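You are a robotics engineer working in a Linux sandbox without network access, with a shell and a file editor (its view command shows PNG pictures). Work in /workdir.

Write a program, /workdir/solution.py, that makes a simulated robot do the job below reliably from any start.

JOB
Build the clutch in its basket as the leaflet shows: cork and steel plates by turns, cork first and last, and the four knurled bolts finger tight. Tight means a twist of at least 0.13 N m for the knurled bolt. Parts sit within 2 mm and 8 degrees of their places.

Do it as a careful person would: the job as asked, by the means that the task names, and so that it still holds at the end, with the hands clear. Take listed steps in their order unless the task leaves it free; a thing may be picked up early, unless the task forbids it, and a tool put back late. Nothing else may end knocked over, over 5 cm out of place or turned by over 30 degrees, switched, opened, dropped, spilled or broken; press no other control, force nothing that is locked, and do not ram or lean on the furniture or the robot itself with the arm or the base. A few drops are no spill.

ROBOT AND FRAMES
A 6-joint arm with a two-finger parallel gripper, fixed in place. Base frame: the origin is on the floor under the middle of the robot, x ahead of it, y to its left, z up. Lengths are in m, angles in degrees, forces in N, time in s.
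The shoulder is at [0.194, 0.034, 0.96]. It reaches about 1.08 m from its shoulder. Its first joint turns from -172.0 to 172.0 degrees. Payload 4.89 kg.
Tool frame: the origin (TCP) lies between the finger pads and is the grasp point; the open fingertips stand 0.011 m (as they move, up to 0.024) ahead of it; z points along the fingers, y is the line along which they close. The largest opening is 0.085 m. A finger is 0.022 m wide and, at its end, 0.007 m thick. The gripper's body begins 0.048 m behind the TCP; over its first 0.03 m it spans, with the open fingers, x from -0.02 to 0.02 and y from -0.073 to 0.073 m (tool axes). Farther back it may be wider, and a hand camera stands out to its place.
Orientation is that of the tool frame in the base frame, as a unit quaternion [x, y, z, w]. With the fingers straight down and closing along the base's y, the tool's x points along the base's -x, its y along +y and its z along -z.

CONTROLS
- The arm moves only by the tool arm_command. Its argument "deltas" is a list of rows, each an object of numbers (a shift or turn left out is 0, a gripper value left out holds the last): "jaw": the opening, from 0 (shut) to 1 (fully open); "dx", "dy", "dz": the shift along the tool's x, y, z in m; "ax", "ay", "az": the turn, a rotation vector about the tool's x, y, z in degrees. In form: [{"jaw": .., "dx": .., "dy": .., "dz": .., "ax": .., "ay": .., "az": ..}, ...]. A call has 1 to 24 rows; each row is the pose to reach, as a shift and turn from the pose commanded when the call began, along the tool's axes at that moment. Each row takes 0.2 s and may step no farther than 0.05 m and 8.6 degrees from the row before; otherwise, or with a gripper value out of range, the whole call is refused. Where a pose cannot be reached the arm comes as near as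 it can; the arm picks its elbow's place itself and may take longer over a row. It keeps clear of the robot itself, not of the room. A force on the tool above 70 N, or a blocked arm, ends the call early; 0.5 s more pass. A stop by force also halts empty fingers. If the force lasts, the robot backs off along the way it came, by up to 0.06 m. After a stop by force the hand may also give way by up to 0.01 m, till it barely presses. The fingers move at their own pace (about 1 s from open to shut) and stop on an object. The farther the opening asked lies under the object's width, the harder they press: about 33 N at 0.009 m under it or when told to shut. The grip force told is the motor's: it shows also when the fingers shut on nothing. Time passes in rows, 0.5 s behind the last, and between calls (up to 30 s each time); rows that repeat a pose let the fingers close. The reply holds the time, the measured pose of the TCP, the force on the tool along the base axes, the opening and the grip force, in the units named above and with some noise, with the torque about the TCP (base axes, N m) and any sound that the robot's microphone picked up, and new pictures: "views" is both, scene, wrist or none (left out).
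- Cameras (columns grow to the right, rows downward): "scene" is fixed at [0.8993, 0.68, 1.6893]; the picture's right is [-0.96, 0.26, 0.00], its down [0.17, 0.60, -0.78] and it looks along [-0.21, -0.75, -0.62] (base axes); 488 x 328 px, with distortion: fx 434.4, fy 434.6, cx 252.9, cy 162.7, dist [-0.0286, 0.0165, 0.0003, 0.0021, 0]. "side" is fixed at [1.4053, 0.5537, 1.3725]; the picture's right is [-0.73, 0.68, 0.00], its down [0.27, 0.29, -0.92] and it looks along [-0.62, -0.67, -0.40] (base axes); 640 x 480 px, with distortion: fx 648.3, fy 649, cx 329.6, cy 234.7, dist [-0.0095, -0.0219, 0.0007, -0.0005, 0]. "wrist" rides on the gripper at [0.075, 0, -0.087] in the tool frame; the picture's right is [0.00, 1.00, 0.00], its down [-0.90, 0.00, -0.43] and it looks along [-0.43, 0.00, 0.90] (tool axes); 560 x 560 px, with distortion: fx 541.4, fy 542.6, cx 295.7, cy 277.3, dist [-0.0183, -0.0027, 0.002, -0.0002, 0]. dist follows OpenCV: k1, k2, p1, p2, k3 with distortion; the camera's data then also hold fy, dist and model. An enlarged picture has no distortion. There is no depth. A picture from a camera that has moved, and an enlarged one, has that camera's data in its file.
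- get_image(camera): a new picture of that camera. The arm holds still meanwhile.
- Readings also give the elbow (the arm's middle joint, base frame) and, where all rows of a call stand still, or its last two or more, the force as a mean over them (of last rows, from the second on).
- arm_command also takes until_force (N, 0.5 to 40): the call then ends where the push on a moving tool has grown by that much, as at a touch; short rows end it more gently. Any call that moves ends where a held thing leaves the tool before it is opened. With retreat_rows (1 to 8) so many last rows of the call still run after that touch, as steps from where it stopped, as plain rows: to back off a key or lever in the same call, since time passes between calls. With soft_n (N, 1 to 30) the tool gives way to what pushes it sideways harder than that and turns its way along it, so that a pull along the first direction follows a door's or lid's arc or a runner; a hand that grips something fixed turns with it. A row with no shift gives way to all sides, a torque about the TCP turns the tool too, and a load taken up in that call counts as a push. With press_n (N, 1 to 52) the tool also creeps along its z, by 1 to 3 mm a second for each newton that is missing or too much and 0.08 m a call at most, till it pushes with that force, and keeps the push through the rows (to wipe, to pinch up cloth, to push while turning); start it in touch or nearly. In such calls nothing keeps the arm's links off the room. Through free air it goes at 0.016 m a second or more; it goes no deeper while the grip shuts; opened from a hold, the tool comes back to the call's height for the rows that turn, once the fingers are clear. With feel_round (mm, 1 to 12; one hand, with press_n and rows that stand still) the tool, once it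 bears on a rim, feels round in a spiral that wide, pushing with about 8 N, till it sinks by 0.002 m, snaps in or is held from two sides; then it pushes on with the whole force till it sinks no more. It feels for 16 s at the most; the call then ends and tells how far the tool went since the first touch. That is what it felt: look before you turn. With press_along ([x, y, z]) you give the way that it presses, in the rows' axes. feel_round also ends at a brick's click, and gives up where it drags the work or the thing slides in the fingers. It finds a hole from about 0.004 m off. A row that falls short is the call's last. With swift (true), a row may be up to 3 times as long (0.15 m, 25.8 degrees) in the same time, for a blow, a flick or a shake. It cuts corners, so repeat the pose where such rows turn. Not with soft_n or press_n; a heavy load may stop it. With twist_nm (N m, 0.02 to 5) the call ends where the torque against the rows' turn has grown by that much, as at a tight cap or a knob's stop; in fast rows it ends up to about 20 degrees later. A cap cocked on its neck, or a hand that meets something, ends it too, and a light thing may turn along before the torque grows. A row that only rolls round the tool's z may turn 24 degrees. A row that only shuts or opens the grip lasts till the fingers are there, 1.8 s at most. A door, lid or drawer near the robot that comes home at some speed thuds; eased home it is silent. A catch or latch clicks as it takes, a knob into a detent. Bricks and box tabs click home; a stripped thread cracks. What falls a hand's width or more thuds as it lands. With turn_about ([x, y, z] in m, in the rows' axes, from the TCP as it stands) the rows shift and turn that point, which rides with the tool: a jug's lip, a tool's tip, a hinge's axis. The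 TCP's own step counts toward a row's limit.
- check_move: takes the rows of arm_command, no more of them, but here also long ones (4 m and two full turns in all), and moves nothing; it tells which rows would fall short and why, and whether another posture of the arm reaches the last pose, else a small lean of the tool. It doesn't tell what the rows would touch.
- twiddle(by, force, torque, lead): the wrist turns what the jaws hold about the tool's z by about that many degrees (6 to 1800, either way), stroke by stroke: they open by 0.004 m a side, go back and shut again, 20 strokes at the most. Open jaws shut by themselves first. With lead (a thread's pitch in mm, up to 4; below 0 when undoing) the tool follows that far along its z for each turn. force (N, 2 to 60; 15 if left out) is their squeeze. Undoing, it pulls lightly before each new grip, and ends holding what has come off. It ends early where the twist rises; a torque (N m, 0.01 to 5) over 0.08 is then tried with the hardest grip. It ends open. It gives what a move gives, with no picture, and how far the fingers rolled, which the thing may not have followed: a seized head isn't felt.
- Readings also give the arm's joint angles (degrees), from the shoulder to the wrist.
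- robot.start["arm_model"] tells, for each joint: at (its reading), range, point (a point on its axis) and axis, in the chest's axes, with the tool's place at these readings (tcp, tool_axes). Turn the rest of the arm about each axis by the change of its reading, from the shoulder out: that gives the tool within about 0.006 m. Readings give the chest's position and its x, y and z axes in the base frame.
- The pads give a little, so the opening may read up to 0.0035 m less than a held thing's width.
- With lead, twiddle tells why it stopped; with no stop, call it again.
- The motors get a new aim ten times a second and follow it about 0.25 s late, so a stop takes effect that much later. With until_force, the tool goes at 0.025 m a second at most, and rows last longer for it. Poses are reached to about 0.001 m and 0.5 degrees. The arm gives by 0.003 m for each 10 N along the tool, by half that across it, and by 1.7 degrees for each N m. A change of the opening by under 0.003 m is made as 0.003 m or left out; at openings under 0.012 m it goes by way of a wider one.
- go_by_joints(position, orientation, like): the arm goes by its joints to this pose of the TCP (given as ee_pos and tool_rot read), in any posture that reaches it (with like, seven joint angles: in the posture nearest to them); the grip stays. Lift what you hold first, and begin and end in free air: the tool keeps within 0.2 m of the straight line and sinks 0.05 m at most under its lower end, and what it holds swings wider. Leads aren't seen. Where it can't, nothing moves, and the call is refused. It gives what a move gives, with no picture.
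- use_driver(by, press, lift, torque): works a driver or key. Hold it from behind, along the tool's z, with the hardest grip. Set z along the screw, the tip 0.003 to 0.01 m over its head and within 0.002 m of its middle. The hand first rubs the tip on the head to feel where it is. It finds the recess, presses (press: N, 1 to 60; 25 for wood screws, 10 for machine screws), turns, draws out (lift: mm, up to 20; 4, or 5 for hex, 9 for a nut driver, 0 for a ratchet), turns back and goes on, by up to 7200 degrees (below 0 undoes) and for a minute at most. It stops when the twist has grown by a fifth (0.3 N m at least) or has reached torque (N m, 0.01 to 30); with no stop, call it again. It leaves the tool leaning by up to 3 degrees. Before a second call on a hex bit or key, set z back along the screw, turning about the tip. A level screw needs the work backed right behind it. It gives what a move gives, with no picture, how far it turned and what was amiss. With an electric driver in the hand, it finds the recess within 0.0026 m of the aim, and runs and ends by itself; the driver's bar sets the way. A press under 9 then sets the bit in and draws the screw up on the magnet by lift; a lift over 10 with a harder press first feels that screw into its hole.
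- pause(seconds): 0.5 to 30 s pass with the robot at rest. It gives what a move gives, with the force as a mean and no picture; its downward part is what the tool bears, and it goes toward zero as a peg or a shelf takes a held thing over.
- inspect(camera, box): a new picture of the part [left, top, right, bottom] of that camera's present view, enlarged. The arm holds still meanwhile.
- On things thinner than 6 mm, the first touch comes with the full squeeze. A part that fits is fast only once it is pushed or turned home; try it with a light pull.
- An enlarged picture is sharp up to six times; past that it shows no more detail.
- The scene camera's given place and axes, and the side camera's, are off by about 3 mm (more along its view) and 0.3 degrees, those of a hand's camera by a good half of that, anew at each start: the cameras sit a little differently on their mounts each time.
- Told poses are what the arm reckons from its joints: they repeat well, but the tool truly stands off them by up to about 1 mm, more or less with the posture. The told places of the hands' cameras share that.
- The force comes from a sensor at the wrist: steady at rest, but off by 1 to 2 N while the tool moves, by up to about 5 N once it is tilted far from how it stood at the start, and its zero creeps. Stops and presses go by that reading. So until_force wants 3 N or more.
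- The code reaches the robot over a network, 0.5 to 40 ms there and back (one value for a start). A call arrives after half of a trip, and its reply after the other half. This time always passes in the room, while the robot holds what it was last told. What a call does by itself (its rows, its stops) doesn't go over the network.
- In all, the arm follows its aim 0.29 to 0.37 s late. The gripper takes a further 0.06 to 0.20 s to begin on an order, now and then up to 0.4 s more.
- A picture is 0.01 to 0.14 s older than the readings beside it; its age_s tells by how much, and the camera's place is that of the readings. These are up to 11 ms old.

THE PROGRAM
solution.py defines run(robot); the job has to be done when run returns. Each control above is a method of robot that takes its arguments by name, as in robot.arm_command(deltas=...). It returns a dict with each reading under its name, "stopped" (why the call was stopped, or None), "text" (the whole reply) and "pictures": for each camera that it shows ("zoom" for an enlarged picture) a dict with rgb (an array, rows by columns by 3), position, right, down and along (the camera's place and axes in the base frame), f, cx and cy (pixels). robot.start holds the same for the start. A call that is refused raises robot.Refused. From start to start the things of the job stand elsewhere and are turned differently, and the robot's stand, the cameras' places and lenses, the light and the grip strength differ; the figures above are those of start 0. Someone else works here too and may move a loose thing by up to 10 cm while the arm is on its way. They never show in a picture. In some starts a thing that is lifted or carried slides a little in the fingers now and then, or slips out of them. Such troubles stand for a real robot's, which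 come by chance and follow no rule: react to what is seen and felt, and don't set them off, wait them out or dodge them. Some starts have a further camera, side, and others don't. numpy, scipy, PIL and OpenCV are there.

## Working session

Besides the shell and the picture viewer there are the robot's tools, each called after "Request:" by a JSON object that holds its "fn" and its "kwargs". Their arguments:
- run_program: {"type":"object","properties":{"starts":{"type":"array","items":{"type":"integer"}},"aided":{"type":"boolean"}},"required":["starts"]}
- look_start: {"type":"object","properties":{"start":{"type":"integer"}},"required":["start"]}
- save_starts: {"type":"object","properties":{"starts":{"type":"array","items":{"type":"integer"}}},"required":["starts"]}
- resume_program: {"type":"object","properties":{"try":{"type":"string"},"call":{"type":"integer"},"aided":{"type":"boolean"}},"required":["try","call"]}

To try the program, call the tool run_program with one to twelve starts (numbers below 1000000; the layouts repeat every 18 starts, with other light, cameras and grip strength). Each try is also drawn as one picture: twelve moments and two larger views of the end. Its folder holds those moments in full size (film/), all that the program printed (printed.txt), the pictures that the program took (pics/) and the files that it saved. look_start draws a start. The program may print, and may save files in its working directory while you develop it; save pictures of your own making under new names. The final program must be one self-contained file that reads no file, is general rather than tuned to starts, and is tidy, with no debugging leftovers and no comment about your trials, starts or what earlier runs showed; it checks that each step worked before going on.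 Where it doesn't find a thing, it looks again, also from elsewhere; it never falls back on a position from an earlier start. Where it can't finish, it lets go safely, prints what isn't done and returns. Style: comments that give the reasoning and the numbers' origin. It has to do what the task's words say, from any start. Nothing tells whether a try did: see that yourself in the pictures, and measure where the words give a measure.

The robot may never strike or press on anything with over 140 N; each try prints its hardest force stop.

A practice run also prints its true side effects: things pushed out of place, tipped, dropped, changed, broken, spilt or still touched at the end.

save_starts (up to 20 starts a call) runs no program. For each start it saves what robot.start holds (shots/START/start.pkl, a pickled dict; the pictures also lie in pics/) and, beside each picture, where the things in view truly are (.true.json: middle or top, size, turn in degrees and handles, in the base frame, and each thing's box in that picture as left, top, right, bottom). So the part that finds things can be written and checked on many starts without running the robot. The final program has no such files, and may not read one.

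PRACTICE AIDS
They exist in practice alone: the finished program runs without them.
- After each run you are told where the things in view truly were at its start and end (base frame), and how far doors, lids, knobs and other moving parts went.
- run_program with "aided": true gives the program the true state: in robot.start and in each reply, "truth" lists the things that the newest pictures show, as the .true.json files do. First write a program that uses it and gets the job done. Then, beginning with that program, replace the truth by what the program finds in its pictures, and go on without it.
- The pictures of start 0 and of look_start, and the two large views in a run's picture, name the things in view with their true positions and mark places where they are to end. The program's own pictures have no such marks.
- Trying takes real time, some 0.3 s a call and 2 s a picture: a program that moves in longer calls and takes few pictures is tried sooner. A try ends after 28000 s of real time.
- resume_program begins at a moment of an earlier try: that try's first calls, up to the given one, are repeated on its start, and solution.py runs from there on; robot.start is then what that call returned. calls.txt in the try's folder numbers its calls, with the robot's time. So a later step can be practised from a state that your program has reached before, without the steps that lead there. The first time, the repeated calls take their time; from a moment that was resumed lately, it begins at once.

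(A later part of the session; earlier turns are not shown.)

```bash
cd /workdir && for s in 3 4 5; do echo "--- $s"; grep -E "==|gripped|MISHAP|blocked|SHORT|hover|set down|STOPPED" runs/043_start$s/log.txt | cut -c1-170; done
```

```text
--- 3
[  41    81] == step 0 thrust washer k1 clock 50
[  47   102]   hover 0.76 [0.2  0.14 0.03] lean 0 spread 4.5
[  50   106]   gripped 35.5 of 35.6 short 0.0 [0.8, -0.8, 1.0] 40.8
[  54   129]   set down thrust washer 0 4 [  93. -821.  744.] short 2.6
[  63   145]   hover 0.94 [-0.37 -0.08 -0.06] lean 10 spread 2
[  67   152]   gripped 35.5 of 35.6 short -2.51 [0.4, 1.8, 6.9] 41.0
[  80   189] == step 1 hub k8 clock 140
[  86   200]   hover 0.71 [-0.1  -0.35  0.06] lean 0 spread 4.5
[  89   207]   gripped 61.6 of 61.8 short 0.0 [0.0, 0.5, 0.8] 41.0
[ 103   237] == step 2 cork plate k13 clock 175
[ 109   248]   hover 0.79 [ 0.21 -0.02  0.11] lean 0 spread 4.5
[ 112   253]   gripped 18.4 of 18.5 short 0.0 [0.5, 0.1, 0.8] 41.2
[ 115   267]   set down cork plate 0 4 [856. -39. 744.] short 2.5
[ 124   282]   hover 0.84 [ 0.24 -0.38  0.08] lean 0 spread 2
[ 128   289]   gripped 18.4 of 18.5 short -1.6 [-0.3, 1.2, 6.7] 39.7
[ 141   321] == step 3 steel plate k20 clock 241
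[ 147   330]   hover 0.88 [ 0.32  0.09 -0.  ] lean 0 spread 4.5
[ 150   335]   gripped 14.4 of 14.1 short 0.0 [0.3, 0.4, 1.2] 40.9
[ 153   355]   set down steel plate 0 4 [  93. -821.  744.] short 2.3
[ 162   374]   hover 0.92 [ 0.27 -0.16 -0.07] lean 15 spread 2
[ 166   379]   STOPPED arm_command stopped in row 3: the held thing left the tool; the commanded pose is now the measured one
[ 166   379]   SHORT [0.88493872 0.5874122  2.11040306] [-101.9073578    52.66159256   70.42443947  119.65512921   75.40085847   77.9813499 ] stopped in row 3: the held t
[ 166   379]   gripped 0.0 of 14.1 short -2.22 [-0.4, 0.1, 1.6] 33.0
[ 168   382] MISHAP the fingers missed the steel plate k 24
[ 203   454]   hover 0.88 [ 0.31 -0.05 -0.04] lean 0 spread 4.5
[ 206   462]   gripped 14.4 of 14.1 short 0.0 [0.9, 0.6, 0.4] 40.7
[ 219   490] == step 4 cork plate k31 clock 371
[ 225   501]   hover 0.63 [0.47 0.29 0.06] lean 0 spread 4.5
[ 228   508]   gripped 18.4 of 18.5 short 0.0 [0.0, 0.6, 1.0] 40.9
[ 231   522]   set down cork plate 0 4 [ 491. -421.  744.] short 2.4
[ 239   532]   hover 0.81 [ 0.24 -0.07 -0.01] lean 0 spread 2
[ 243   538]   gripped 18.4 of 18.5 short -1.67 [0.4, 2.1, 7.3] 40.4
[ 256   566] == step 5 steel plate k38 clock 431
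[ 262   574]   hover 0.85 [-0.1   0.05 -0.03] lean 0 spread 4.5
[ 265   581]   gripped 14.4 of 14.1 short 0.0 [-0.3, 0.9, 0.2] 41.2
[ 268   595]   set down steel plate 0 4 [ 491. -421.  744.] short 2.2
[ 276   606]   hover 0.8 [-0.04  0.22 -0.06] lean 15 spread 2
[ 278   609]   blocked 4.069332230029975
[ 279   610] MISHAP the fingers met something over the steel plate k 42
[ 315   687]   hover 0.92 [ 0.12  0.11 -0.07] lean 15 spread 2
[ 319   694]   gripped 14.1 of 14.1 short -1.22 [1.2, -1.4, 5.9] 40.6
[ 332   719] == step 6 cork plate k49 clock 560
--- 4
[  41    71] == step 0 thrust washer k1 clock 51
[  47    90]   hover 0.94 [-0.28 -0.3  -0.11] lean 0 spread 4.5
[  50    96]   gripped 35.5 of 35.6 short 0.0 [-0.2, -0.1, 0.9] 34.5
[  53   114]   set down thrust washer 0 4 [601. 659. 744.] short 2.4
[  61   130]   hover 0.93 [-0.29 -0.1  -0.05] lean 10 spread 2
[  65   136]   STOPPED arm_command stopped in row 1: the held thing left the tool; the commanded pose is now the measured one
[  65   136]   SHORT [-1.06982982 -0.09089285  3.72936505] [ 40.5994848   59.42112569  59.97346008 128.51734881  85.8996081  155.91904485] stopped in row 1: the held thin
[  65   136]   gripped 0.0 of 35.6 short -2.15 [1.0, 0.9, 1.2] 24.9
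[  67   140] MISHAP the fingers missed the thrust washer k 5
[ 101   218] MISHAP no clear way k 8
[ 134   282] MISHAP no clear way k 11
[ 171   358]   hover 0.93 [-0.14  0.19  0.05] lean 10 spread 2
[ 175   363]   gripped 35.5 of 35.6 short -2.72 [-0.4, -0.8, 6.0] 35.0
[ 188   397] == step 1 hub k18 clock 319
[ 194   406]   hover 0.68 [-0.18  0.02  0.01] lean 0 spread 4.5
[ 197   413]   gripped 61.5 of 61.8 short 0.0 [-1.8, -0.8, 4.9] 34.6
[ 211   449] == step 2 cork plate k23 clock 355
[ 217   456]   hover 0.71 [-0.18  0.29  0.07] lean 0 spread 4.5
[ 220   462]   gripped 18.4 of 18.5 short 0.0 [0.4, -0.7, 0.8] 34.9
[ 223   475]   set down cork plate 0 4 [474. 718. 744.] short 2.5
[ 232   491]   hover 0.8 [-0.22  0.38  0.03] lean 0 spread 2
[ 236   495]   gripped 18.4 of 18.5 short -1.6 [-0.5, -0.2, 7.0] 33.8
[ 249   523] == step 3 steel plate k30 clock 417
[ 256   533]   hover 0.89 [-0.25  0.1  -0.01] lean 0 spread 4.5
[ 259   539]   gripped 14.5 of 14.1 short 0.0 [-0.2, -0.4, 0.9] 35.0
[ 263   557]   set down steel plate 0 4 [474. 701. 744.] short 2.1
[ 272   572]   hover 0.87 [-0.08  0.01 -0.04] lean 15 spread 2
[ 276   579]   gripped 13.9 of 14.1 short -2.24 [1.2, 0.3, 7.0] 34.8
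[ 289   608] == step 4 cork plate k37 clock 485
[ 295   616]   hover 0.8 [ 0.11 -0.05  0.06] lean 0 spread 4.5
[ 298   623]   gripped 18.4 of 18.5 short 0.0 [0.0, -0.6, 0.4] 34.7
[ 301   637]   set down cork plate 0 4 [499. 608. 744.] short 2.4
[ 309   647]   hover 0.84 [-0.1  -0.01  0.06] lean 0 spread 2
[ 313   655]   gripped 18.4 of 18.5 short -1.72 [-1.4, -0.6, 5.9] 34.6
[ 326   686] == step 5 steel plate k44 clock 545
[ 332   694]   hover 0.87 [-0.11  0.08  0.09] lean 0 spread 4.5
[ 335   699]   gripped 14.5 of 14.1 short 0.0 [0.1, -0.5, 0.3] 34.8
[ 338   717]   set down steel plate 0 4 [508. 599. 744.] short 2.5
[ 347   733]   hover 0.91 [-0.25 -0.14 -0.01] lean 15 spread 2
[ 351   741]   gripped 13.9 of 14.1 short -1.69 [-0.1, -1.3, 7.3] 34.5
[ 364   768] == step 6 cork plate k51 clock 608
--- 5
[  41    76] == step 0 thrust washer k1 clock 53
[  48    98]   hover 0.91 [ 0.05 -0.17 -0.11] lean 0 spread 4.5
[  51   104]   gripped 35.9 of 35.6 short 0.0 [-0.3, -0.4, 0.0] 22.2
[  54   119]   set down thrust washer 0 4 [ 820. -358.  744.] short 2.2
[  63   134]   hover 0.89 [ 0.4  -0.3   0.04] lean 10 spread 2
[  67   140]   gripped 35.6 of 35.6 short -2.73 [-2.5, 0.4, 6.8] 22.4
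[  68   141]   STOPPED arm_command stopped in row 3: the held thing left the tool; the commanded pose is now the measured one
[  68   141]   SHORT [-0.80555231 -0.0861162  -0.4753404 ] [-36.86227235  60.59009072  52.50134553 111.03112838  80.20644659  77.97095802] stopped in row 3: the held thin
[  68   141] MISHAP a part slipped out of the fingers k 5
[ 103   231]   hover 0.88 [ 0.59 -0.21  0.09] lean 10 spread 2
[ 107   237]   STOPPED arm_command stopped in row 1: the held thing left the tool; the commanded pose is now the measured one
[ 107   237]   SHORT [-1.09496698 -2.10461023  5.64074677] [-34.60141618  66.83434738  39.49734382  96.37383272  89.07444869   5.32964825] stopped in row 1: the held thin
[ 107   237]   gripped 0.0 of 35.6 short -2.61 [-0.7, -0.2, 2.2] 17.4
[ 109   240] MISHAP the fingers missed the thrust washer k 9
[ 144   314]   hover 0.93 [-0.44 -0.03  0.01] lean 10 spread 2
[ 148   322]   gripped 35.6 of 35.6 short -1.82 [-1.6, 1.3, 6.5] 23.0
[ 150   329]   STOPPED arm_command stopped in row 8: the held thing left the tool; the commanded pose is now the measured one
[ 150   329]   SHORT [124.91506484  42.60585115   7.58172604] [-53.07380425  33.765784    90.8275963  120.89974076  99.56490844 -68.20624436] stopped in row 8: the held t
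[ 150   329] MISHAP a move ended early (stopped in row 8: the held thing left the tool; the commanded pose is now the measured one) k 13
[ 185   410]   hover 0.91 [-0.32 -0.09 -0.04] lean 10 spread 2
[ 189   417]   gripped 35.6 of 35.6 short -2.68 [-0.8, 0.7, 7.5] 22.6
[ 202   447] == step 1 hub k20 clock 354
[ 209   459]   hover 0.71 [0.49 0.03 0.41] lean 0 spread 4.5
[ 212   466]   gripped 61.6 of 61.8 short 0.0 [-1.2, 1.5, 5.5] 22.6
[ 226   497] == step 2 cork plate k25 clock 395
[ 232   507]   hover 0.7 [-0.06  0.04  0.07] lean 0 spread 4.5
[ 235   514]   gripped 18.4 of 18.5 short 0.0 [0.6, 0.5, 0.8] 22.6
[ 239   532]   set down cork plate 0 4 [ 465. -715.  744.] short 2.0
[ 247   541]   hover 0.83 [ 0.14 -0.28  0.08] lean 0 spread 2
[ 251   547]   gripped 18.4 of 18.5 short -1.77 [0.1, 1.7, 5.8] 21.5
[ 264   573] == step 3 steel plate k32 clock 459
[ 271   585]   hover 0.87 [ 0.56 -0.39  0.06] lean 0 spread 4.5
[ 274   590]   gripped 14.3 of 14.1 short 0.0 [0.5, -0.2, 1.4] 22.6
[ 277   605]   set down steel plate 0 4 [ 465. -715.  744.] short -0.0
[ 286   619]   hover 0.87 [-0.25 -0.08 -0.04] lean 15 spread 2
[ 290   626]   gripped 14.0 of 14.1 short -2.37 [-0.6, 0.8, 7.6] 22.8
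[ 303   657] == step 4 cork plate k39 clock 527
[ 309   666]   hover 0.73 [0.1  0.24 0.06] lean 0 spread 4.5
[ 312   671]   gripped 18.4 of 18.5 short 0.0 [0.6, -0.3, 0.4] 22.8
[ 315   685]   set down cork plate 0 4 [ 465. -715.  744.] short 2.3
[ 323   695]   hover 0.78 [0.4  0.19 0.  ] lean 0 spread 2
[ 327   702]   gripped 18.4 of 18.5 short -2.08 [2.5, 0.2, 6.0] 22.6
[ 340   731] == step 5 steel plate k46 clock 587
[ 346   739]   hover 0.88 [ 0.41  0.07 -0.  ] lean 0 spread 4.5
[ 349   743]   gripped 14.3 of 14.1 short 0.0 [0.0, 0.1, 1.2] 22.6
[ 353   764]   set down steel plate 0 4 [895. -44. 744.] short 0.0
[ 362   777]   hover 0.86 [ 0.16  0.12 -0.07] lean 15 spread 2
[ 366   783]   gripped 14.0 of 14.1 short -2.26 [-1.7, 0.9, 6.5] 23.1
[ 379   809] == step 6 cork plate k53 clock 655
```

```bash
cd /workdir && grep -vE "beside|^\[ *[0-9]+ +[0-9]+\]    (spring|bolt|steel|thrust|pressure|hub)" runs/043_start0/log.txt | cut -c1-190 | sed -n 30,85p; ls runs/043_start0/k*
```

```text
[  92   178]   load 0.73 moved [ 0.02  0.01 -0.06] [-0.  0. -0.]
[  92   178]   aim [ 0.4  -0.17 37.6 ] [-0.1  0.1 -0. ]
[  95   194]   end -0.3 drop 0 True [0.1, -0.3, -0.9]
[ 101   205]   seat 0.82 [-0.02 -0.15 -0.65] [-0.1 -0.2 -0. ]
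[ 101   205] == step 2 cork plate k13 clock 155
[ 105   211]   study cork plate 0.81 [ 793.8 -276.9  757.2] [-0.  -0.5  0.5] tilt 0.1
[ 105   212]    grasp cost 1.5 of 112
[ 107   217]   hover 0.85 [-0.09 -0.12  0.02] lean 0 spread 4.5
[ 110   224]   gripped 18.5 of 18.5 short 0.0 [0.2, 0.5, 0.1] 32.7
[ 113   238]   set down cork plate 0 4 [899. -11. 743.] short 2.4
[ 119   246]   study cork plate 0.89 [897.2 -12.7 739.3] [-1.8 -1.5 -2.6] tilt 0.2
[ 119   248]    grasp cost 29.7 of 112
[ 122   257]   hover 0.87 [ 0.18 -0.52  0.  ] lean 0 spread 2
[ 126   264]   gripped 18.5 of 18.5 short -1.67 [-1.9, -0.5, 7.0] 30.9
[ 128   274]   STOPPED arm_command stopped in row 17: the held thing left the tool; the commanded pose is now the measured one
[ 128   274]   SHORT [-0.63272102  0.02732733 -1.45070988] [ -55.27888312   36.23366803   84.28926432  120.54775035   89.83399584 -100.57911417] stopped in row 17: the held thing left the to
[ 128   274] MISHAP a move ended early (stopped in row 17: the held thing left the tool; the commanded pose is now the measured one) k 17
[ 132   279]   seat 0 [-0.34 -0.76 -4.63] [ 1.3 -1.1 -0.3]
[ 157   315]    cork plate [ 587. -282.  739.] 0.99 [ 586. -281.  757.] 0.67
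[ 157   315]    cork plate [ 693. -175.  739.] 0.97 [ 692. -175.  757.] 0.66
[ 157   316]    cork plate [ 687. -382.  739.] 0.95 [ 688. -383.  757.] 0.59
[ 157   317]    cork plate [ 655. -471.  739.] 0.41 [ 653. -471.  761.] 0.3
[ 157   318]    cork plate [ 598. -372.  739.] 0.28 [ 597. -362.  744.] 0.07
[ 157   318]    cork plate [ 677. -293.  739.] 0.28 [ 689. -283.  761.] 0.07
[ 157   332] survey 12 furniture 6 missing {'cork plate': 1}
[ 161   369]   fallen cork plate 0.32 [  0.2 -11.   68.6] tilt 35
[ 165   390]   study cork plate 0.82 [ 585.8 -281.4  757.3] [-0.4 -0.6  0.2] tilt 0.6
[ 165   390]    grasp cost 1.4 of 112
[ 167   394]   hover 0.74 [ 0.22 -0.13  0.06] lean 1 spread 4.5
[ 170   401]   gripped 18.5 of 18.5 short 0.0 [-0.3, 0.1, 0.9] 32.5
[ 173   412]   load 0.79 moved [ 0.29  0.23 -0.01] [-0.2 -0.7  0. ]
[ 173   412]   aim [-0.19  0.4  57.52] [-0.2 -0.7  0.1]
[ 175   416]   load 0.75 moved [ 0.02  0.1  -0.  ] [ 0.1 -0.2  0.1]
[ 175   416]   aim [ 0.04  0.33 37.21] [-0.3 -0.9  0. ]
[ 177   426]   end 22.0 drop 31.4 False [0.9, -0.3, 1.9]
[ 183   436]   seat 0.32 [-0.69 -0.05 -1.  ] [ 4.  -2.  -0.3]
[ 183   436] MISHAP the cork plate isn't in its seat k 25
[ 187   441]   seat 0.33 [-0.71 -0.06 -1.01] [ 3.9 -2.1 -0.3]
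[ 212   470]    cork plate [ 693. -175.  739.] 0.98 [ 692. -174.  758.] 0.61
[ 212   470]    cork plate [ 687. -382.  739.] 0.95 [ 688. -383.  756.] 0.62
[ 212   471]    cork plate [ 656. -470.  739.] 0.42 [ 655. -467.  776.] 0.28
[ 212   472]    cork plate [ 745. -454.  739.] 0.24 [ 743. -447.  757.] 0.05
[ 212   472]    cork plate [ 598. -395.  739.] 0.24 [ 593. -391.  757.] 0.03
[ 212   483] survey 12 furniture 6 missing {'cork plate': 2}
[ 216   530]   fallen cork plate 0.85 [ 0.   1.6 66.6] tilt 20
[ 220   550]   study cork plate 0.77 [ 597.1 -525.9  805.5] [-0.1  0.  -0. ] tilt 20.4
[ 220   551]    grasp cost 5.4 of 112
[ 222   553]   hover 0.8 [-0.06  0.09  0.06] lean 20 spread 4.5
[ 225   559]   gripped 18.5 of 18.5 short 0.0 [-1.3, 0.1, 0.4] 33.1
[ 228   566]   load 0.79 moved [ 0.29 -0.12 -0.37] [ 0.2  0.9 -0.1]
[ 228   566]   aim [-0.49  0.77 57.62] [0.7 0.8 0.1]
[ 230   573]   load 0.84 moved [-0.05  0.12 -0.09] [-0.3 -0.3 -0.1]
[ 230   573]   aim [ 0.18  0.06 36.49] [0.8 0.4 0.2]
[ 232   582]   end 31.2 drop 31.4 True [0.1, -1.1, 1.5]
[ 238   593]   seat 0.29 [ 0.18 -0.41 -0.11] [ 4.2 -1.9  0.4]
[ 238   593] MISHAP the cork plate isn't in its seat k 33
runs/043_start0/k001_survey.pkl
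runs/043_start0/k002_study.pkl
runs/043_start0/k003_hover.pkl
runs/043_start0/k004_study.pkl
runs/043_start0/k005_hover.pkl
runs/043_start0/k006_aim.pkl
runs/043_start0/k007_aim.pkl
runs/043_start0/k008_seat.pkl
runs/043_start0/k009_study.pkl
runs/043_start0/k010_hover.pkl
runs/043_start0/k011_aim.pkl
runs/043_start0/k012_aim.pkl
runs/043_start0/k013_seat.pkl
runs/043_start0/k014_study.pkl
runs/043_start0/k015_hover.pkl
runs/043_start0/k016_study.pkl
runs/043_start0/k017_hover.pkl
runs/043_start0/k018_seat.pkl
runs/043_start0/k019_survey.pkl
runs/043_start0/k020_fallen.pkl
runs/043_start0/k021_study.pkl
runs/043_start0/k022_hover.pkl
runs/043_start0/k023_aim.pkl
runs/043_start0/k024_aim.pkl
runs/043_start0/k025_seat.pkl
runs/043_start0/k026_seat.pkl
runs/043_start0/k027_survey.pkl
runs/043_start0/k028_fallen.pkl
runs/043_start0/k029_study.pkl
runs/043_start0/k030_hover.pkl
runs/043_start0/k031_aim.pkl
runs/043_start0/k032_aim.pkl
runs/043_start0/k033_seat.pkl
runs/043_start0/k034_seat.pkl
runs/043_start0/k035_survey.pkl
runs/043_start0/k036_fallen.pkl
runs/043_start0/k037_study.pkl
runs/043_start0/k038_hover.pkl
runs/043_start0/k039_aim.pkl
runs/043_start0/k040_aim.pkl
runs/043_start0/k041_seat.pkl
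```

View /workdir/runs/043_start0/film.png

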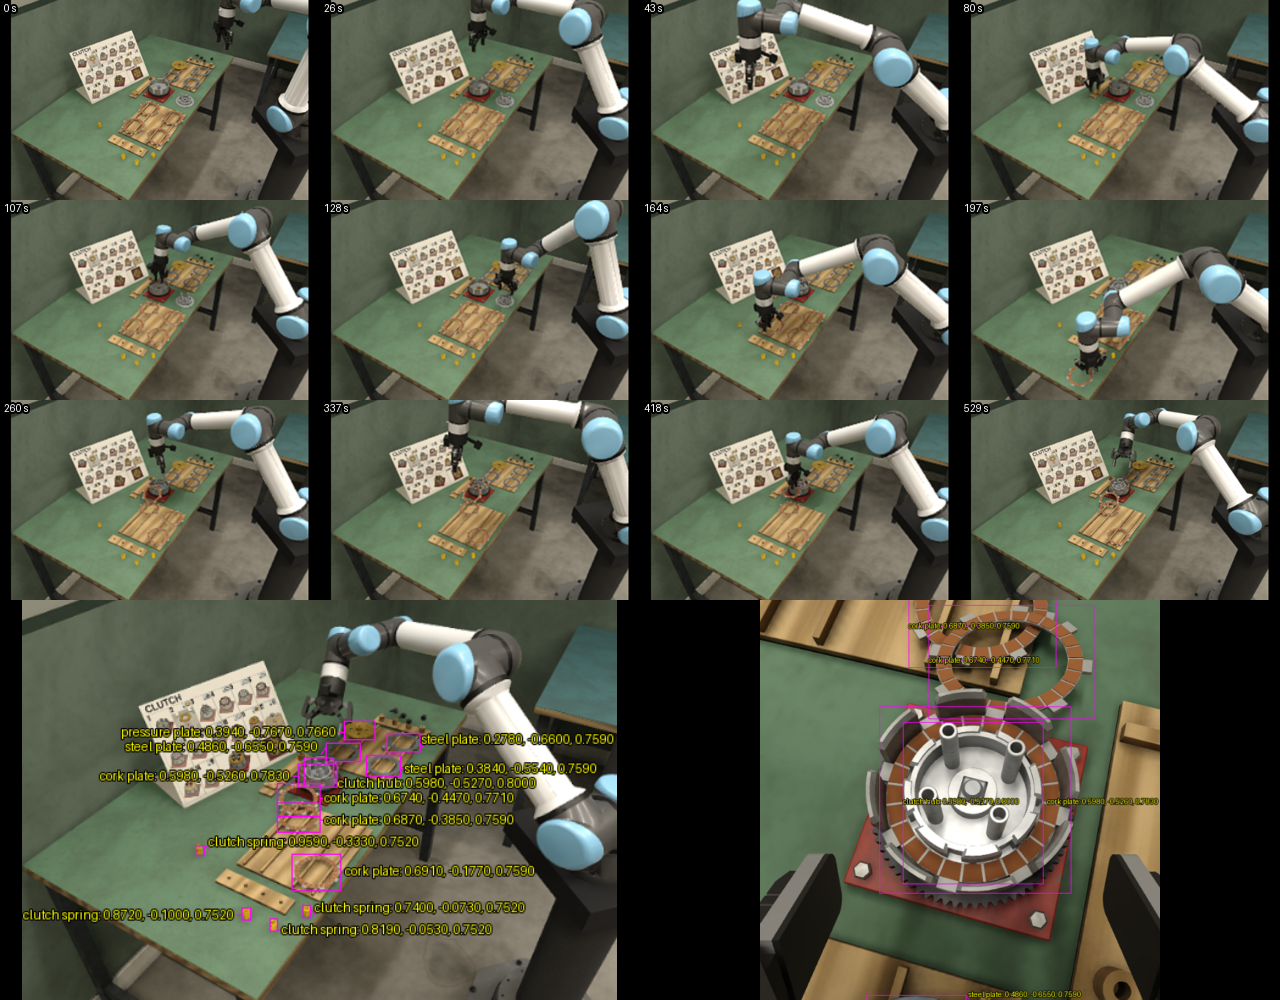

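```bash
cd /workdir && cat src/d_bench.py
```

```text
# --------------------------------------------------------------------------------------------
# Finding the things on the bench
# --------------------------------------------------------------------------------------------

LARGE = (PRESSURE_PLATE, HUB, CORK, STEEL, WASHER)  # what may lie on top comes first
SMALL = (SPRING, BOLT, BUTTON)
LIKELY = 0.3  # right poses have a likeness of 0.45 to 0.95, empty places of under 0.2


def tilts(*angles, step):
    """Turns that lay the upright axis over by these angles, toward all sides."""
    return [turn(heading(a), angle) for angle in angles
            for a in np.linspace(0, 360, max(1, round(360 * np.sin(np.radians(angle)) / step)), False)]


def lattice(level, step, heights=(0,)):
    across = np.arange(-level, level + step / 2, step)
    return np.array(list(itertools.product(across, across, heights)), float)


def likeness(views, shape, pose, others):
    """How well a pose explains the pictures, from 0 to 1: by edges, less where the colour is
    wrong. Half a part in its own colour is enough, as bright metal mirrors what is round it."""
    colour = colour_share(views, shape, pose, others, shape.colours)
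    return support(views, shape, pose, others) * min(1, 0.2 + 1.6 * colour)


def resting(shape, R, point):
    """The pose, so turned, whose middle is over a point and whose lowest part is level with it."""
    points = (shape.skin - shape.middle) @ R.T
    return Pose(point - R @ shape.middle - Z * points[:, 2].min(), R)


def levelled(shape, pose):
    """A part that shows within a few degrees of upright (or upside down) stands on a level
    face; that tells more than the pictures do about a small one."""
    up = Z * np.sign(pose.axis[2])
    if angle_between(pose.axis, up) > (5 if shape.radius < 20 else 0):
        return pose
    return pose.turned(swing(pose.axis, up), pose(shape.middle))


def small_tilts(shape):
    return tilts(0, 22, 48, 70, 90, step=21) + ([] if shape is SPRING else tilts(112, 180, step=30))


def settled(views, shape, pose, others):
    """The pose that fits the pictures, from a rough one whose turn about its axis is unknown."""
    if shape in SMALL:
        return refine(views, shape, pose, (3, 3, 12, 12), others, (2, 1.2, 0.7))
    pose = refine(views, shape, pose, (4, 5, 6, 0.1), others, (4, 2.6))
    if shape.period:
        turned = [pose @ upright(0 * Z, a) for a in np.arange(0, shape.period, 3)]
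        pose, = best_guesses(views, shape, turned, lattice(1, 1), 1.0, others, 1)
    return refine(views, shape, pose, (3, 4, 4, 4), others, (2, 1.2, 0.7))


def identify(views, shape, spot, others):
    """How a part lies that shows over a spot of the bench's top: its likeness and pose."""
    def fit(guess):
        pose = settled(views, shape, guess, others)
        sunk = pose(shape.skin)[:, 2].min() < spot[2] - 3
        return likeness(views, shape, pose, others) * (0.5 if sunk else 1), pose

    if shape in SMALL:
        guesses = [resting(shape, R, spot) for R in small_tilts(shape)]
        guesses = best_guesses(views, shape, guesses, lattice(7.5, 1.5, range(0, 23, 2)), 0.9, others, 6)
        return max(map(fit, guesses), key=first)
    fits = []
    for lying in (tilts(0, step=1), tilts(8, 17, step=8)):
        if all(like < 0.55 for like, _ in fits):
            guesses = [resting(shape, R, spot + Z * lift) for R in lying for lift in (0, BOARD_TOP, RAIL_TOP)]
            fits += map(fit, best_guesses(views, shape, guesses, lattice(10, 2, (0, 3)), 1.6, others, len(fits) + 1))
    return max(fits, key=first)


def find_fallen(views, shape, clutch, furniture, loose):
    """How a part lies that fell on the clutch or against it: its likeness and pose. Every tilt
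    of it is lowered over every spot that has no known part, till it touches something."""
    half, basket = 210, clutch[0].pose
    cells = basket.p + lattice(half, 1)
    tops = [thing.shape.top[thing.shape.cell_of(thing.pose.local(cells))] + thing.pose.p[2] for thing in clutch + furniture]
    ground = np.max(tops, 0).clip(basket.p[2]).reshape(2 * half + 1, -1)
    spots = lattice(65 + shape.radius, 2 if shape.radius < 20 else 3)
    for thing in loose:
        if thing.shape is shape:
            spots = spots[np.linalg.norm((basket.p + spots - thing.centre)[:, :2], axis=1) > shape.radius / 2]

    def rise(points):
        i, j = np.moveaxis(np.int32(points[..., :2] - basket.p[:2] + half + 0.5).clip(0, 2 * half), -1, 0)
        return ground[i, j] - points[..., 2]

    def lowered(pose):
        # So coarse a guess may land on a tooth that the real part just misses.
        ranks = [-3] if shape in SMALL else [-3, -12]
        rises = np.partition(rise(spots[:, None] + pose(shape.skin[:100])), ranks)
        return np.concatenate([spots + np.outer(rises[:, rank], Z) for rank in ranks])

    def fit(guess):
        pose = settled(views, shape, guess, clutch)
        # A fit that lies inside something is wrong, or is of a plate that is already built in.
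        sunk = np.mean(rise(pose(shape.skin)) > (1.5 if shape in (CORK, STEEL) else 3)) > 0.2
        return likeness(views, shape, pose, clutch) * (0.4 if sunk else 1), pose

    if shape is HUB:  # its posts and splines show too much for their turn to be left open
        lying = [R @ turn(Z, a) for R in tilts(0, 8, 17, 27, 39, step=10) for a in range(0, 90, 10)]
    else:
        lying = small_tilts(shape) if shape in SMALL else tilts(0, 8, 17, 27, 37, 47, 57, 67, 77, step=10)
    lying, guesses = [resting(shape, R, basket(BASKET_RIM * Z)) for R in lying], []
    for pose in best_guesses(views, shape, lying, lowered, 1.2 if shape in SMALL else 2, count=len(lying)):
        # The clutch's own circles draw many guesses; only a few are taken at any one place.
        alike = sum(np.linalg.norm(pose(shape.middle) - other(shape.middle)) < shape.radius / 2 for other in guesses)
        if alike < 5 and len(guesses) < 24:
            guesses.append(pose)
    for kept in (6, 3, 1):  # the better fits go on, as the height settles only slowly
        fits = sorted(map(fit, guesses), key=first)[-kept:]
        guesses = [pose for _, pose in fits]
    return fits[0]


# How a part shows from above: its colours, the heights at which it may show, the ring that it
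# fills and the ring that it leaves free.
MARKS = {PRESSURE_PLATE: ([BRASS, YELLOW], (6, 20), (0, 50), (56, 62)),
         HUB: ([GREY, DARK], (6,), (0, 50), (56, 62)),
         CORK: ([BROWN], (6, 20), (43, 52), (30, 38)),
         STEEL: ([GREY, DARK], (6, 20), (43, 51), (28, 35)),
         WASHER: ([BRASS, YELLOW], (6, 20), (11, 17), (20, 24)),
         SPRING: ([YELLOW], (12, 20), (0, 8), (18, 23)),
         BOLT: ([BLACK, DARK], (12, 20, 32), (0, 8), (20, 25)),
         BUTTON: ([GREY], (12, 20, 32), (0, 6), (16, 21))}


class Plan:
    """A piece of the bench from above, put together from the labels of several pictures.
    Rows run along the x axis of `frame`, whose origin is the piece's middle."""
    CELL = 2.0

    def __init__(self, views, frame, depth, width):
        self.views, self.frame = views, frame
        self.size = np.int32([depth / self.CELL, width / self.CELL])
        self.labels = [view.labels.copy() for view in views]

    def place(self, cell, height=0.0):
        return self.frame([*self.CELL * (cell - self.size / 2), height])

    def cells(self, points):
        return np.int32(np.rint(self.frame.local(points)[:, :2] / self.CELL + self.size / 2))

    def hide(self, thing, margin=1.0):
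        for view, labels in zip(self.views, self.labels):
            labels[view.silhouette(thing, margin)] = UNSEEN

    def keep_to(self, outline):
        """Paints over all that lies beyond an outline: the floor is as grey as steel."""
        for view, labels in zip(self.views, self.labels):
            u, v = np.meshgrid(*map(np.arange, labels.shape[::-1]))
            cells = self.cells(view.on_plane(np.dstack([u, v]), self.frame.p[2]).reshape(-1, 3))
            inside = outline[tuple(np.clip(cells, 0, self.size - 1).T)]
            labels[inside.reshape(labels.shape) == 0] = GREEN

    def share(self, colours, height):
        """Per cell, the share of the pictures that show one of the colours at that height."""
        hits = seen = np.zeros(self.size, np.uint8)
        table = np.uint8(np.isin(np.arange(256), colours))
        for view, labels in zip(self.views, self.labels):
            origin, row, column = (view.camera.local(self.place(np.array(cell), height))
                                   for cell in ((0, 0), (1, 0), (0, 1)))
            warped = cv2.warpPerspective(
                labels, view.matrix @ np.array([column - origin, row - origin, origin]).T,
                self.size[::-1], flags=cv2.INTER_NEAREST | cv2.WARP_INVERSE_MAP)
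            hits, seen = hits + cv2.LUT(warped, table), seen + (warped != UNSEEN)
        return np.float32(hits) / np.maximum(seen, 1)

    def ring(self, share, inner, outer):
        """The mean of a map over a ring round each cell."""
        n = int(outer / self.CELL) + 1
        radius = self.CELL * np.hypot(*np.mgrid[-n:n + 1, -n:n + 1])
        kernel = np.float32((radius >= inner) & (radius <= outer))
        return cv2.filter2D(share, -1, kernel / kernel.sum(), borderType=cv2.BORDER_CONSTANT)

    def spots(self, shape):
        """The spots of the bench's top over which the shape's mark shows, the clearest first."""
        colours, heights, filled, free = MARKS[shape]
        shares = [self.share(colours, height) for height in heights]
        score = np.max([self.ring(s, *filled) - 0.7 * self.ring(s, *free) for s in shares], 0)
        while score.max() > 0.22:
            cell = np.array(np.unravel_index(score.argmax(), score.shape))
            yield self.place(cell), score.max()
            cv2.circle(score, cell[::-1], int(max(filled[1], 18) / self.CELL), 0, -1)

    def views_of(self, point, radius, count=3):
        """The pictures that show most of what is round a point, the nearest first."""
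        round_it = point + [r * heading(a) for r in (radius, radius / 2) for a in range(0, 360, 30)]

        def shown(view):
            pixels = view.project(round_it)
            u, v = np.int32(pixels[view.frames(pixels)]).T
            return (view.labels[v, u] != UNSEEN).sum() / len(round_it)
        views = sorted(self.views, key=lambda v: np.linalg.norm(v.camera.p - point) / 3000 - shown(v))
        return views[:1] + [view for view in views[1:count] if shown(view) > 0.3]


def bench_top(plan, base):
    """The cells that belong to the bench (all that its green encloses) and can be reached."""
    parts, _ = ndimage.label(cv2.blur(plan.share([GREEN], 0), (7, 7)) > 0.9)
    green = np.argwhere(parts == np.bincount(parts.ravel(), minlength=2)[1:].argmax() + 1)
    top, reached = np.zeros((2, *plan.size), np.uint8)
    cv2.fillConvexPoly(top, cv2.convexHull(np.int32(green[:, ::-1])), 1)
    cv2.circle(reached, plan.cells(base[None])[0, ::-1], int(REACH / plan.CELL), 1, -1)
    return top * reached


def find_leaflet(plan):
    """The leaflet's stand, as a list of one or none: paper that hides more of the bench than
    any part does, and whose straight edge toward the robot is its foot."""
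    patch = cv2.blur(plan.share([GREY, DARK, RED, BLACK, BRASS, BROWN, MIXED], 0), (5, 5)) > 0.7
    parts, _ = ndimage.label(ndimage.binary_opening(patch, np.ones((9, 9))))
    large = plan.CELL ** 2 * np.bincount(parts.ravel()) > 1.5 * np.pi * HUB.radius ** 2
    # Its drawings, in the parts' own colours, leave holes in the paper.
    whole = ndimage.binary_opening(ndimage.binary_fill_holes(patch), np.ones((9, 9)))
    points = plan.CELL * (np.argwhere(ndimage.binary_propagation(large[parts] & (parts > 0), mask=whole)) - plan.size / 2)
    if not len(points):
        return []

    def front(yaw):
        ahead = points @ heading(yaw)[:2]
        return points[ahead > np.percentile(ahead, 99.8) - 6]
    yaw = max(np.arange(-50, 50, 0.5), key=lambda a: len(front(a)))
    ahead, along = (front(yaw) @ turn(Z, yaw)[:2, :2]).T
    foot = upright(0 * Z, yaw) @ Pose([ahead.max() + 3, (along.min() + along.max()) / 2, 0])
    return [Thing(LEAFLET, plan.frame @ foot)]


def find_boards(plan, others):
    """The wooden boards: of each size the rectangle that holds most wood, with green round it."""
    wood, green = (cv2.resize(plan.share([colour], BOARD_TOP), None, fx=0.5, fy=0.5,
                              interpolation=cv2.INTER_AREA) for colour in (WOOD, GREEN))
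    cell, boards, yaws = 2 * plan.CELL, [], np.arange(0, 180, 4)
    for shapes, count in (([RACK], 2), ([PEG_BOARD, BOLT_BOARD, WASHER_BOARD], 3)):
        n = int(shapes[0].radius / cell) + 5
        cells = cell * np.dstack([*np.mgrid[-n:n + 1, -n:n + 1], np.zeros((2 * n + 1,) * 2)])
        scores = []
        for yaw in yaws:
            beyond = (abs(cells @ turn(Z, yaw)) - shapes[0].skin.max(0))[..., :2].max(2)
            inside, rim = (np.float32(m / m.sum()) for m in (beyond < 0, (beyond > 0) & (beyond < 9)))
            scores.append(cv2.filter2D(wood - 2 * green, -1, inside) + cv2.filter2D(green - wood, -1, rim) / 2)
        scores = np.array(scores)
        for _ in range(count):
            if scores.max() < 0.4:
                break
            yaw, *at = np.unravel_index(scores.argmax(), scores.shape)
            pose = upright(plan.place(2 * np.array(at) + 0.5), plan.frame.yaw + yaws[yaw])
            views, fits = plan.views_of(pose.p, shapes[0].radius, 4), []
            for shape in shapes:
                guesses = [pose @ upright(0 * Z, half + a) for half in range(0, shape.period, 180) for a in (-2, 0, 2)]
                guess, = best_guesses(views, shape, guesses, lattice(20, 2), 2, others, 1)
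                fits.append(Thing(shape, refine(views, shape, guess, (4, 0.1, 0.01, 2), others, (2.4, 1.5))))
            boards.append(max(fits, key=lambda t: support(views, t.shape, t.pose, others)))
            taken = cv2.convexHull(plan.cells(boards[-1].skin)[:, ::-1] // 2)
            taken = cv2.dilate(cv2.fillConvexPoly(np.zeros(wood.shape, np.uint8), taken, 1), np.ones((3, 3))) > 0
            wood[taken] = scores[:, taken] = 0
    return boards


def find_parts(plan, shape, count, others):
    """Up to so many parts of a shape, the surest first. They are hidden in the plan, so that
    their colours don't mislead the search for the next shape."""
    found = []
    for spot, mark in itertools.islice(plan.spots(shape), count + (5 if shape in SMALL else 2)):
        if sum(t.sure > 1.6 for t in found) == count:
            break
        like, pose = identify(plan.views_of(spot, shape.radius + 8), shape, spot, others)
        thing = Thing(shape, pose, mark + like)
        note("  ", shape.name, spot.round(), round(mark, 2), thing.centre.round(), round(like, 2))  #D
        if thing.sure > 0.8 and all(np.linalg.norm(thing.centre - t.centre) > 10 for t in found):
            found.append(thing)
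    found = sorted(found, key=lambda thing: -thing.sure)[:count]
    for thing in found:
        plan.hide(thing)
    return found


def bare_spots(plan, top):
    """Spots of the bench's top, each with the radius within which all is green."""
    green = np.uint8(cv2.blur(plan.share([GREEN], 0), (3, 3)) > 0.5) * top
    clear = plan.CELL * cv2.distanceTransform(green, cv2.DIST_L2, 5)
    return [(plan.place(cell), clear[tuple(cell)]) for cell in 6 * np.argwhere(clear[::6, ::6] > 30)]


def find_things(views, basket, base, known, wanted):
    """Surveys the bench: gives its furniture (leaflet and boards), the loose parts and the
    bare spots."""
    plan = Plan(views, basket @ Pose(-70 * X), 760, 1560)
    top = bench_top(plan, base)
    plan.keep_to(top)
    bare = bare_spots(plan, top)
    for thing in known:
        plan.hide(thing)
    furniture = find_leaflet(plan)
    for thing in furniture:
        plan.hide(thing, 6)
    furniture += find_boards(plan, known)
    loose = []
    for shape in LARGE + SMALL:
        if wanted[shape]:
            loose += find_parts(plan, shape, wanted[shape], known + loose)
    return furniture, loose, bare


def lies_on(upper, lower):
    """Whether, seen from above, one thing hides a piece of the other."""
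    if upper is lower or level_distance(upper.centre, lower.centre) > 130:
        return False
    a, b = upper.skin, lower.skin
    gap, below = cKDTree(b[:, :2]).query(a[:, :2], distance_upper_bound=1.2)
    over = np.isfinite(gap)
    return over.sum() > 5 and np.mean(a[over, 2] - b[below[over], 2]) > 1


def basket_in(view, guess, base):
    """Looks for the basket's red, square base plate near a guess. Gives the middle of the red,
    and the basket's pose (x toward the robot) or None."""
    red = cv2.morphologyEx(np.uint8(view.labels == RED), cv2.MORPH_OPEN, np.ones((3, 3)))
    points = view.on_plane(np.argwhere(red)[:, ::-1], guess[2])
    points = points[np.linalg.norm(points - guess, axis=1) < 170]
    if len(points) < 100:
        return guess, None
    middle, sides, yaw = cv2.minAreaRect(np.float32(points[:, :2]))
    middle, eye = np.append(middle, guess[2]), view.camera.p
    # Its apparent size tells how far below the camera it really is.
    pose = upright(eye + (middle - eye) * BASE_SIDE / max(sides) - 7 * Z,
                   yaw + 90 * round(wrap(bearing(base - middle) - yaw) / 90))
    pose = refine([view], BASKET, pose, (5, 15, 0.1, 3), reaches=(5, 3, 2, 1.2))
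    return middle, pose if support([view], BASKET, pose, within=1) > LIKELY else None
```

```bash
cd /workdir && cat dev/t_fall.py dev/t_v.py dev/t_cp.py; python3 dev/show.py runs/043_start0 20 28
```

```text
exec(open('/workdir/dev/t_cp.py').read())
import time,re,os
note=lambda *a:0
items=[]
for arg in sys.argv[1:]:
    run,k=arg.split(':'); f=kfile(run,k); views,(t,)=kept(f)
    L=open(f'/workdir/runs/{run}/log.txt').read().splitlines()
    n=[g for g in sorted(glob.glob(f'/workdir/runs/{run}/*fallen*'))].index(f)
    call=int([l for l in L if '  fallen' in l][n][1:5])
    cps=[int(g[-8:-4]) for g in sorted(glob.glob(f'/workdir/runs/{run}/cp*'))]
    job=job_at(run,max(c for c in cps if c<call))
    t0=time.time(); like,pose=find_fallen(views,t.shape,job.clutch,job.furniture,job.loose); t1=time.time()
    part=Thing(t.shape,pose); out=''
    if like>0.42:
        step=job.steps[0]; job.loose.append(part); room=job.room(part)
        plan=plan_grasp(room,part,grasps(part),spins(step.shape,job.seat(step)+step.drop*Z)); out='direct'
        for ch,lay in [] if plan else itertools.product((list(grasps(part)),list(rough_grasps(part))),layings(part.shape)):
            plan=plan_grasp(room,part,ch,job.resting_places(part.shape,*lay)); out=lay
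            if plan: break
        out=(out,plan and (plan[0].width,plan[1],round(plan[0].cost,1),round(angle_between((pose@plan[0].tool).axis,-Z))))
    print(arg,t.shape.name,round(like,2),job.basket.local(part.centre),'tilt',round(angle_between(pose.axis,Z)),f'{t1-t0:.0f}s {time.time()-t1:.0f}s',out,flush=True)
    items.append((views[0],part))
crops(items,r=105)
__name__='x'
exec(open('/workdir/dev/show.py').read())
def crop(v,p,r=20,size=390):
    c=v.project(p); h=r*v.scale(p); k=size/(2*h)
    M=np.array([[k,0,size/2-k*c[0]],[0,k,size/2-k*c[1]]]); return cv2.warpAffine(bgr(v),M,(size,size),flags=cv2.INTER_CUBIC),M
def crops(items,r=20,cols=4,draw=True,size=390,out='m1'):
    ims=[]
    for v,t,*o in items:
        im,M=crop(v,t.centre,r,size)
        if draw:
            e,_=visible_edges(v,t.shape,t.pose,o[0] if o else ())
            for p in v.project(t.pose(e[:,0]))@M[:,:2].T+M[:,2] if len(e) else []: cv2.circle(im,tuple(int(round(c*16)) for c in p),16,(255,0,255),-1,cv2.LINE_AA,4)
        ims.append(im)
    while len(ims)%cols: ims.append(0*ims[0])
    cv2.imwrite(f'/workdir/pics/{out}.png',np.vstack([np.hstack(ims[i:i+cols]) for i in range(0,len(ims),cols)]))
exec(open('/workdir/dev/t_v.py').read())
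note=print
def job_at(run,call):
    j=_U(open(f'/workdir/runs/{run}/cp{call:04d}.pkl','rb')).load()[0]; j.steps=leaflet_steps()[19-len(j.steps):]; return j
np.set_printoptions(suppress=True,precision=1,linewidth=200)Traceback (most recent call last):
  File "/workdir/dev/show.py", line 15, in <module>
    f=kfile(run,k); vs,ts=kept(f)
  File "/workdir/dev/show.py", line 11, in kfile
    def kfile(run,k): return glob.glob(f'/workdir/runs/{run}/k{int(k):03d}_*.pkl')[0]
                             ~~~~~~~~~~~~~~~~~~~~~~~~~~~~~~~~~~~~~~~~~~~~~~~~~~~~~^^^
IndexError: list index out of range
```

```bash
cd /workdir && cat dev/show.py; python3 dev/show.py 043_start0 20 28
```

```text
"""show.py run k1 k2 ... : overlays of kept views -> pics/m1.png"""
exec(open('/workdir/dev/load.py').read())
note=lambda *a:0
class _U(pickle.Unpickler):
    def persistent_load(self,p): return globals()[p[1]] if p[0]=='S' else None
def kept(f):
    d=_U(open(f,'rb')).load(); vs=[]
    for e in d['views']:
        t=e['told']; v=View(dict(rgb=cv2.imdecode(e['jpg'],1),f=e['f'],cx=e['c'][0],cy=e['c'][1],position=t.p/1000,right=t.R[:,0],down=t.R[:,1],along=t.R[:,2]),t.inverse()@e['camera'],e['opening'],e['cast']); vs.append(v)
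    return vs,d['things']
def kfile(run,k): return glob.glob(f'/workdir/runs/{run}/k{int(k):03d}_*.pkl')[0]
if __name__=='__main__':
    run=sys.argv[1]; ims=[]; args=[a for a in sys.argv[2:] if a[0]!='-']
    for k in args:
        f=kfile(run,k); vs,ts=kept(f)
        for v in vs:
            im=overlay(v,[] if '-n' in sys.argv else [(t.shape,t.pose,[o for o in ts if o is not t]) for t in ts],k=520/v.rgb.shape[0])
            cv2.putText(im,f.split('/')[-1][:-4],(5,20),0,.6,(255,255,255),2); ims.append(im)
    c=3 if len(ims)!=4 else 2
    while len(ims)%c: ims.append(0*ims[0])
    cv2.imwrite('/workdir/pics/m1.png',np.vstack([np.hstack(ims[i:i+c]) for i in range(0,len(ims),c)]))
```

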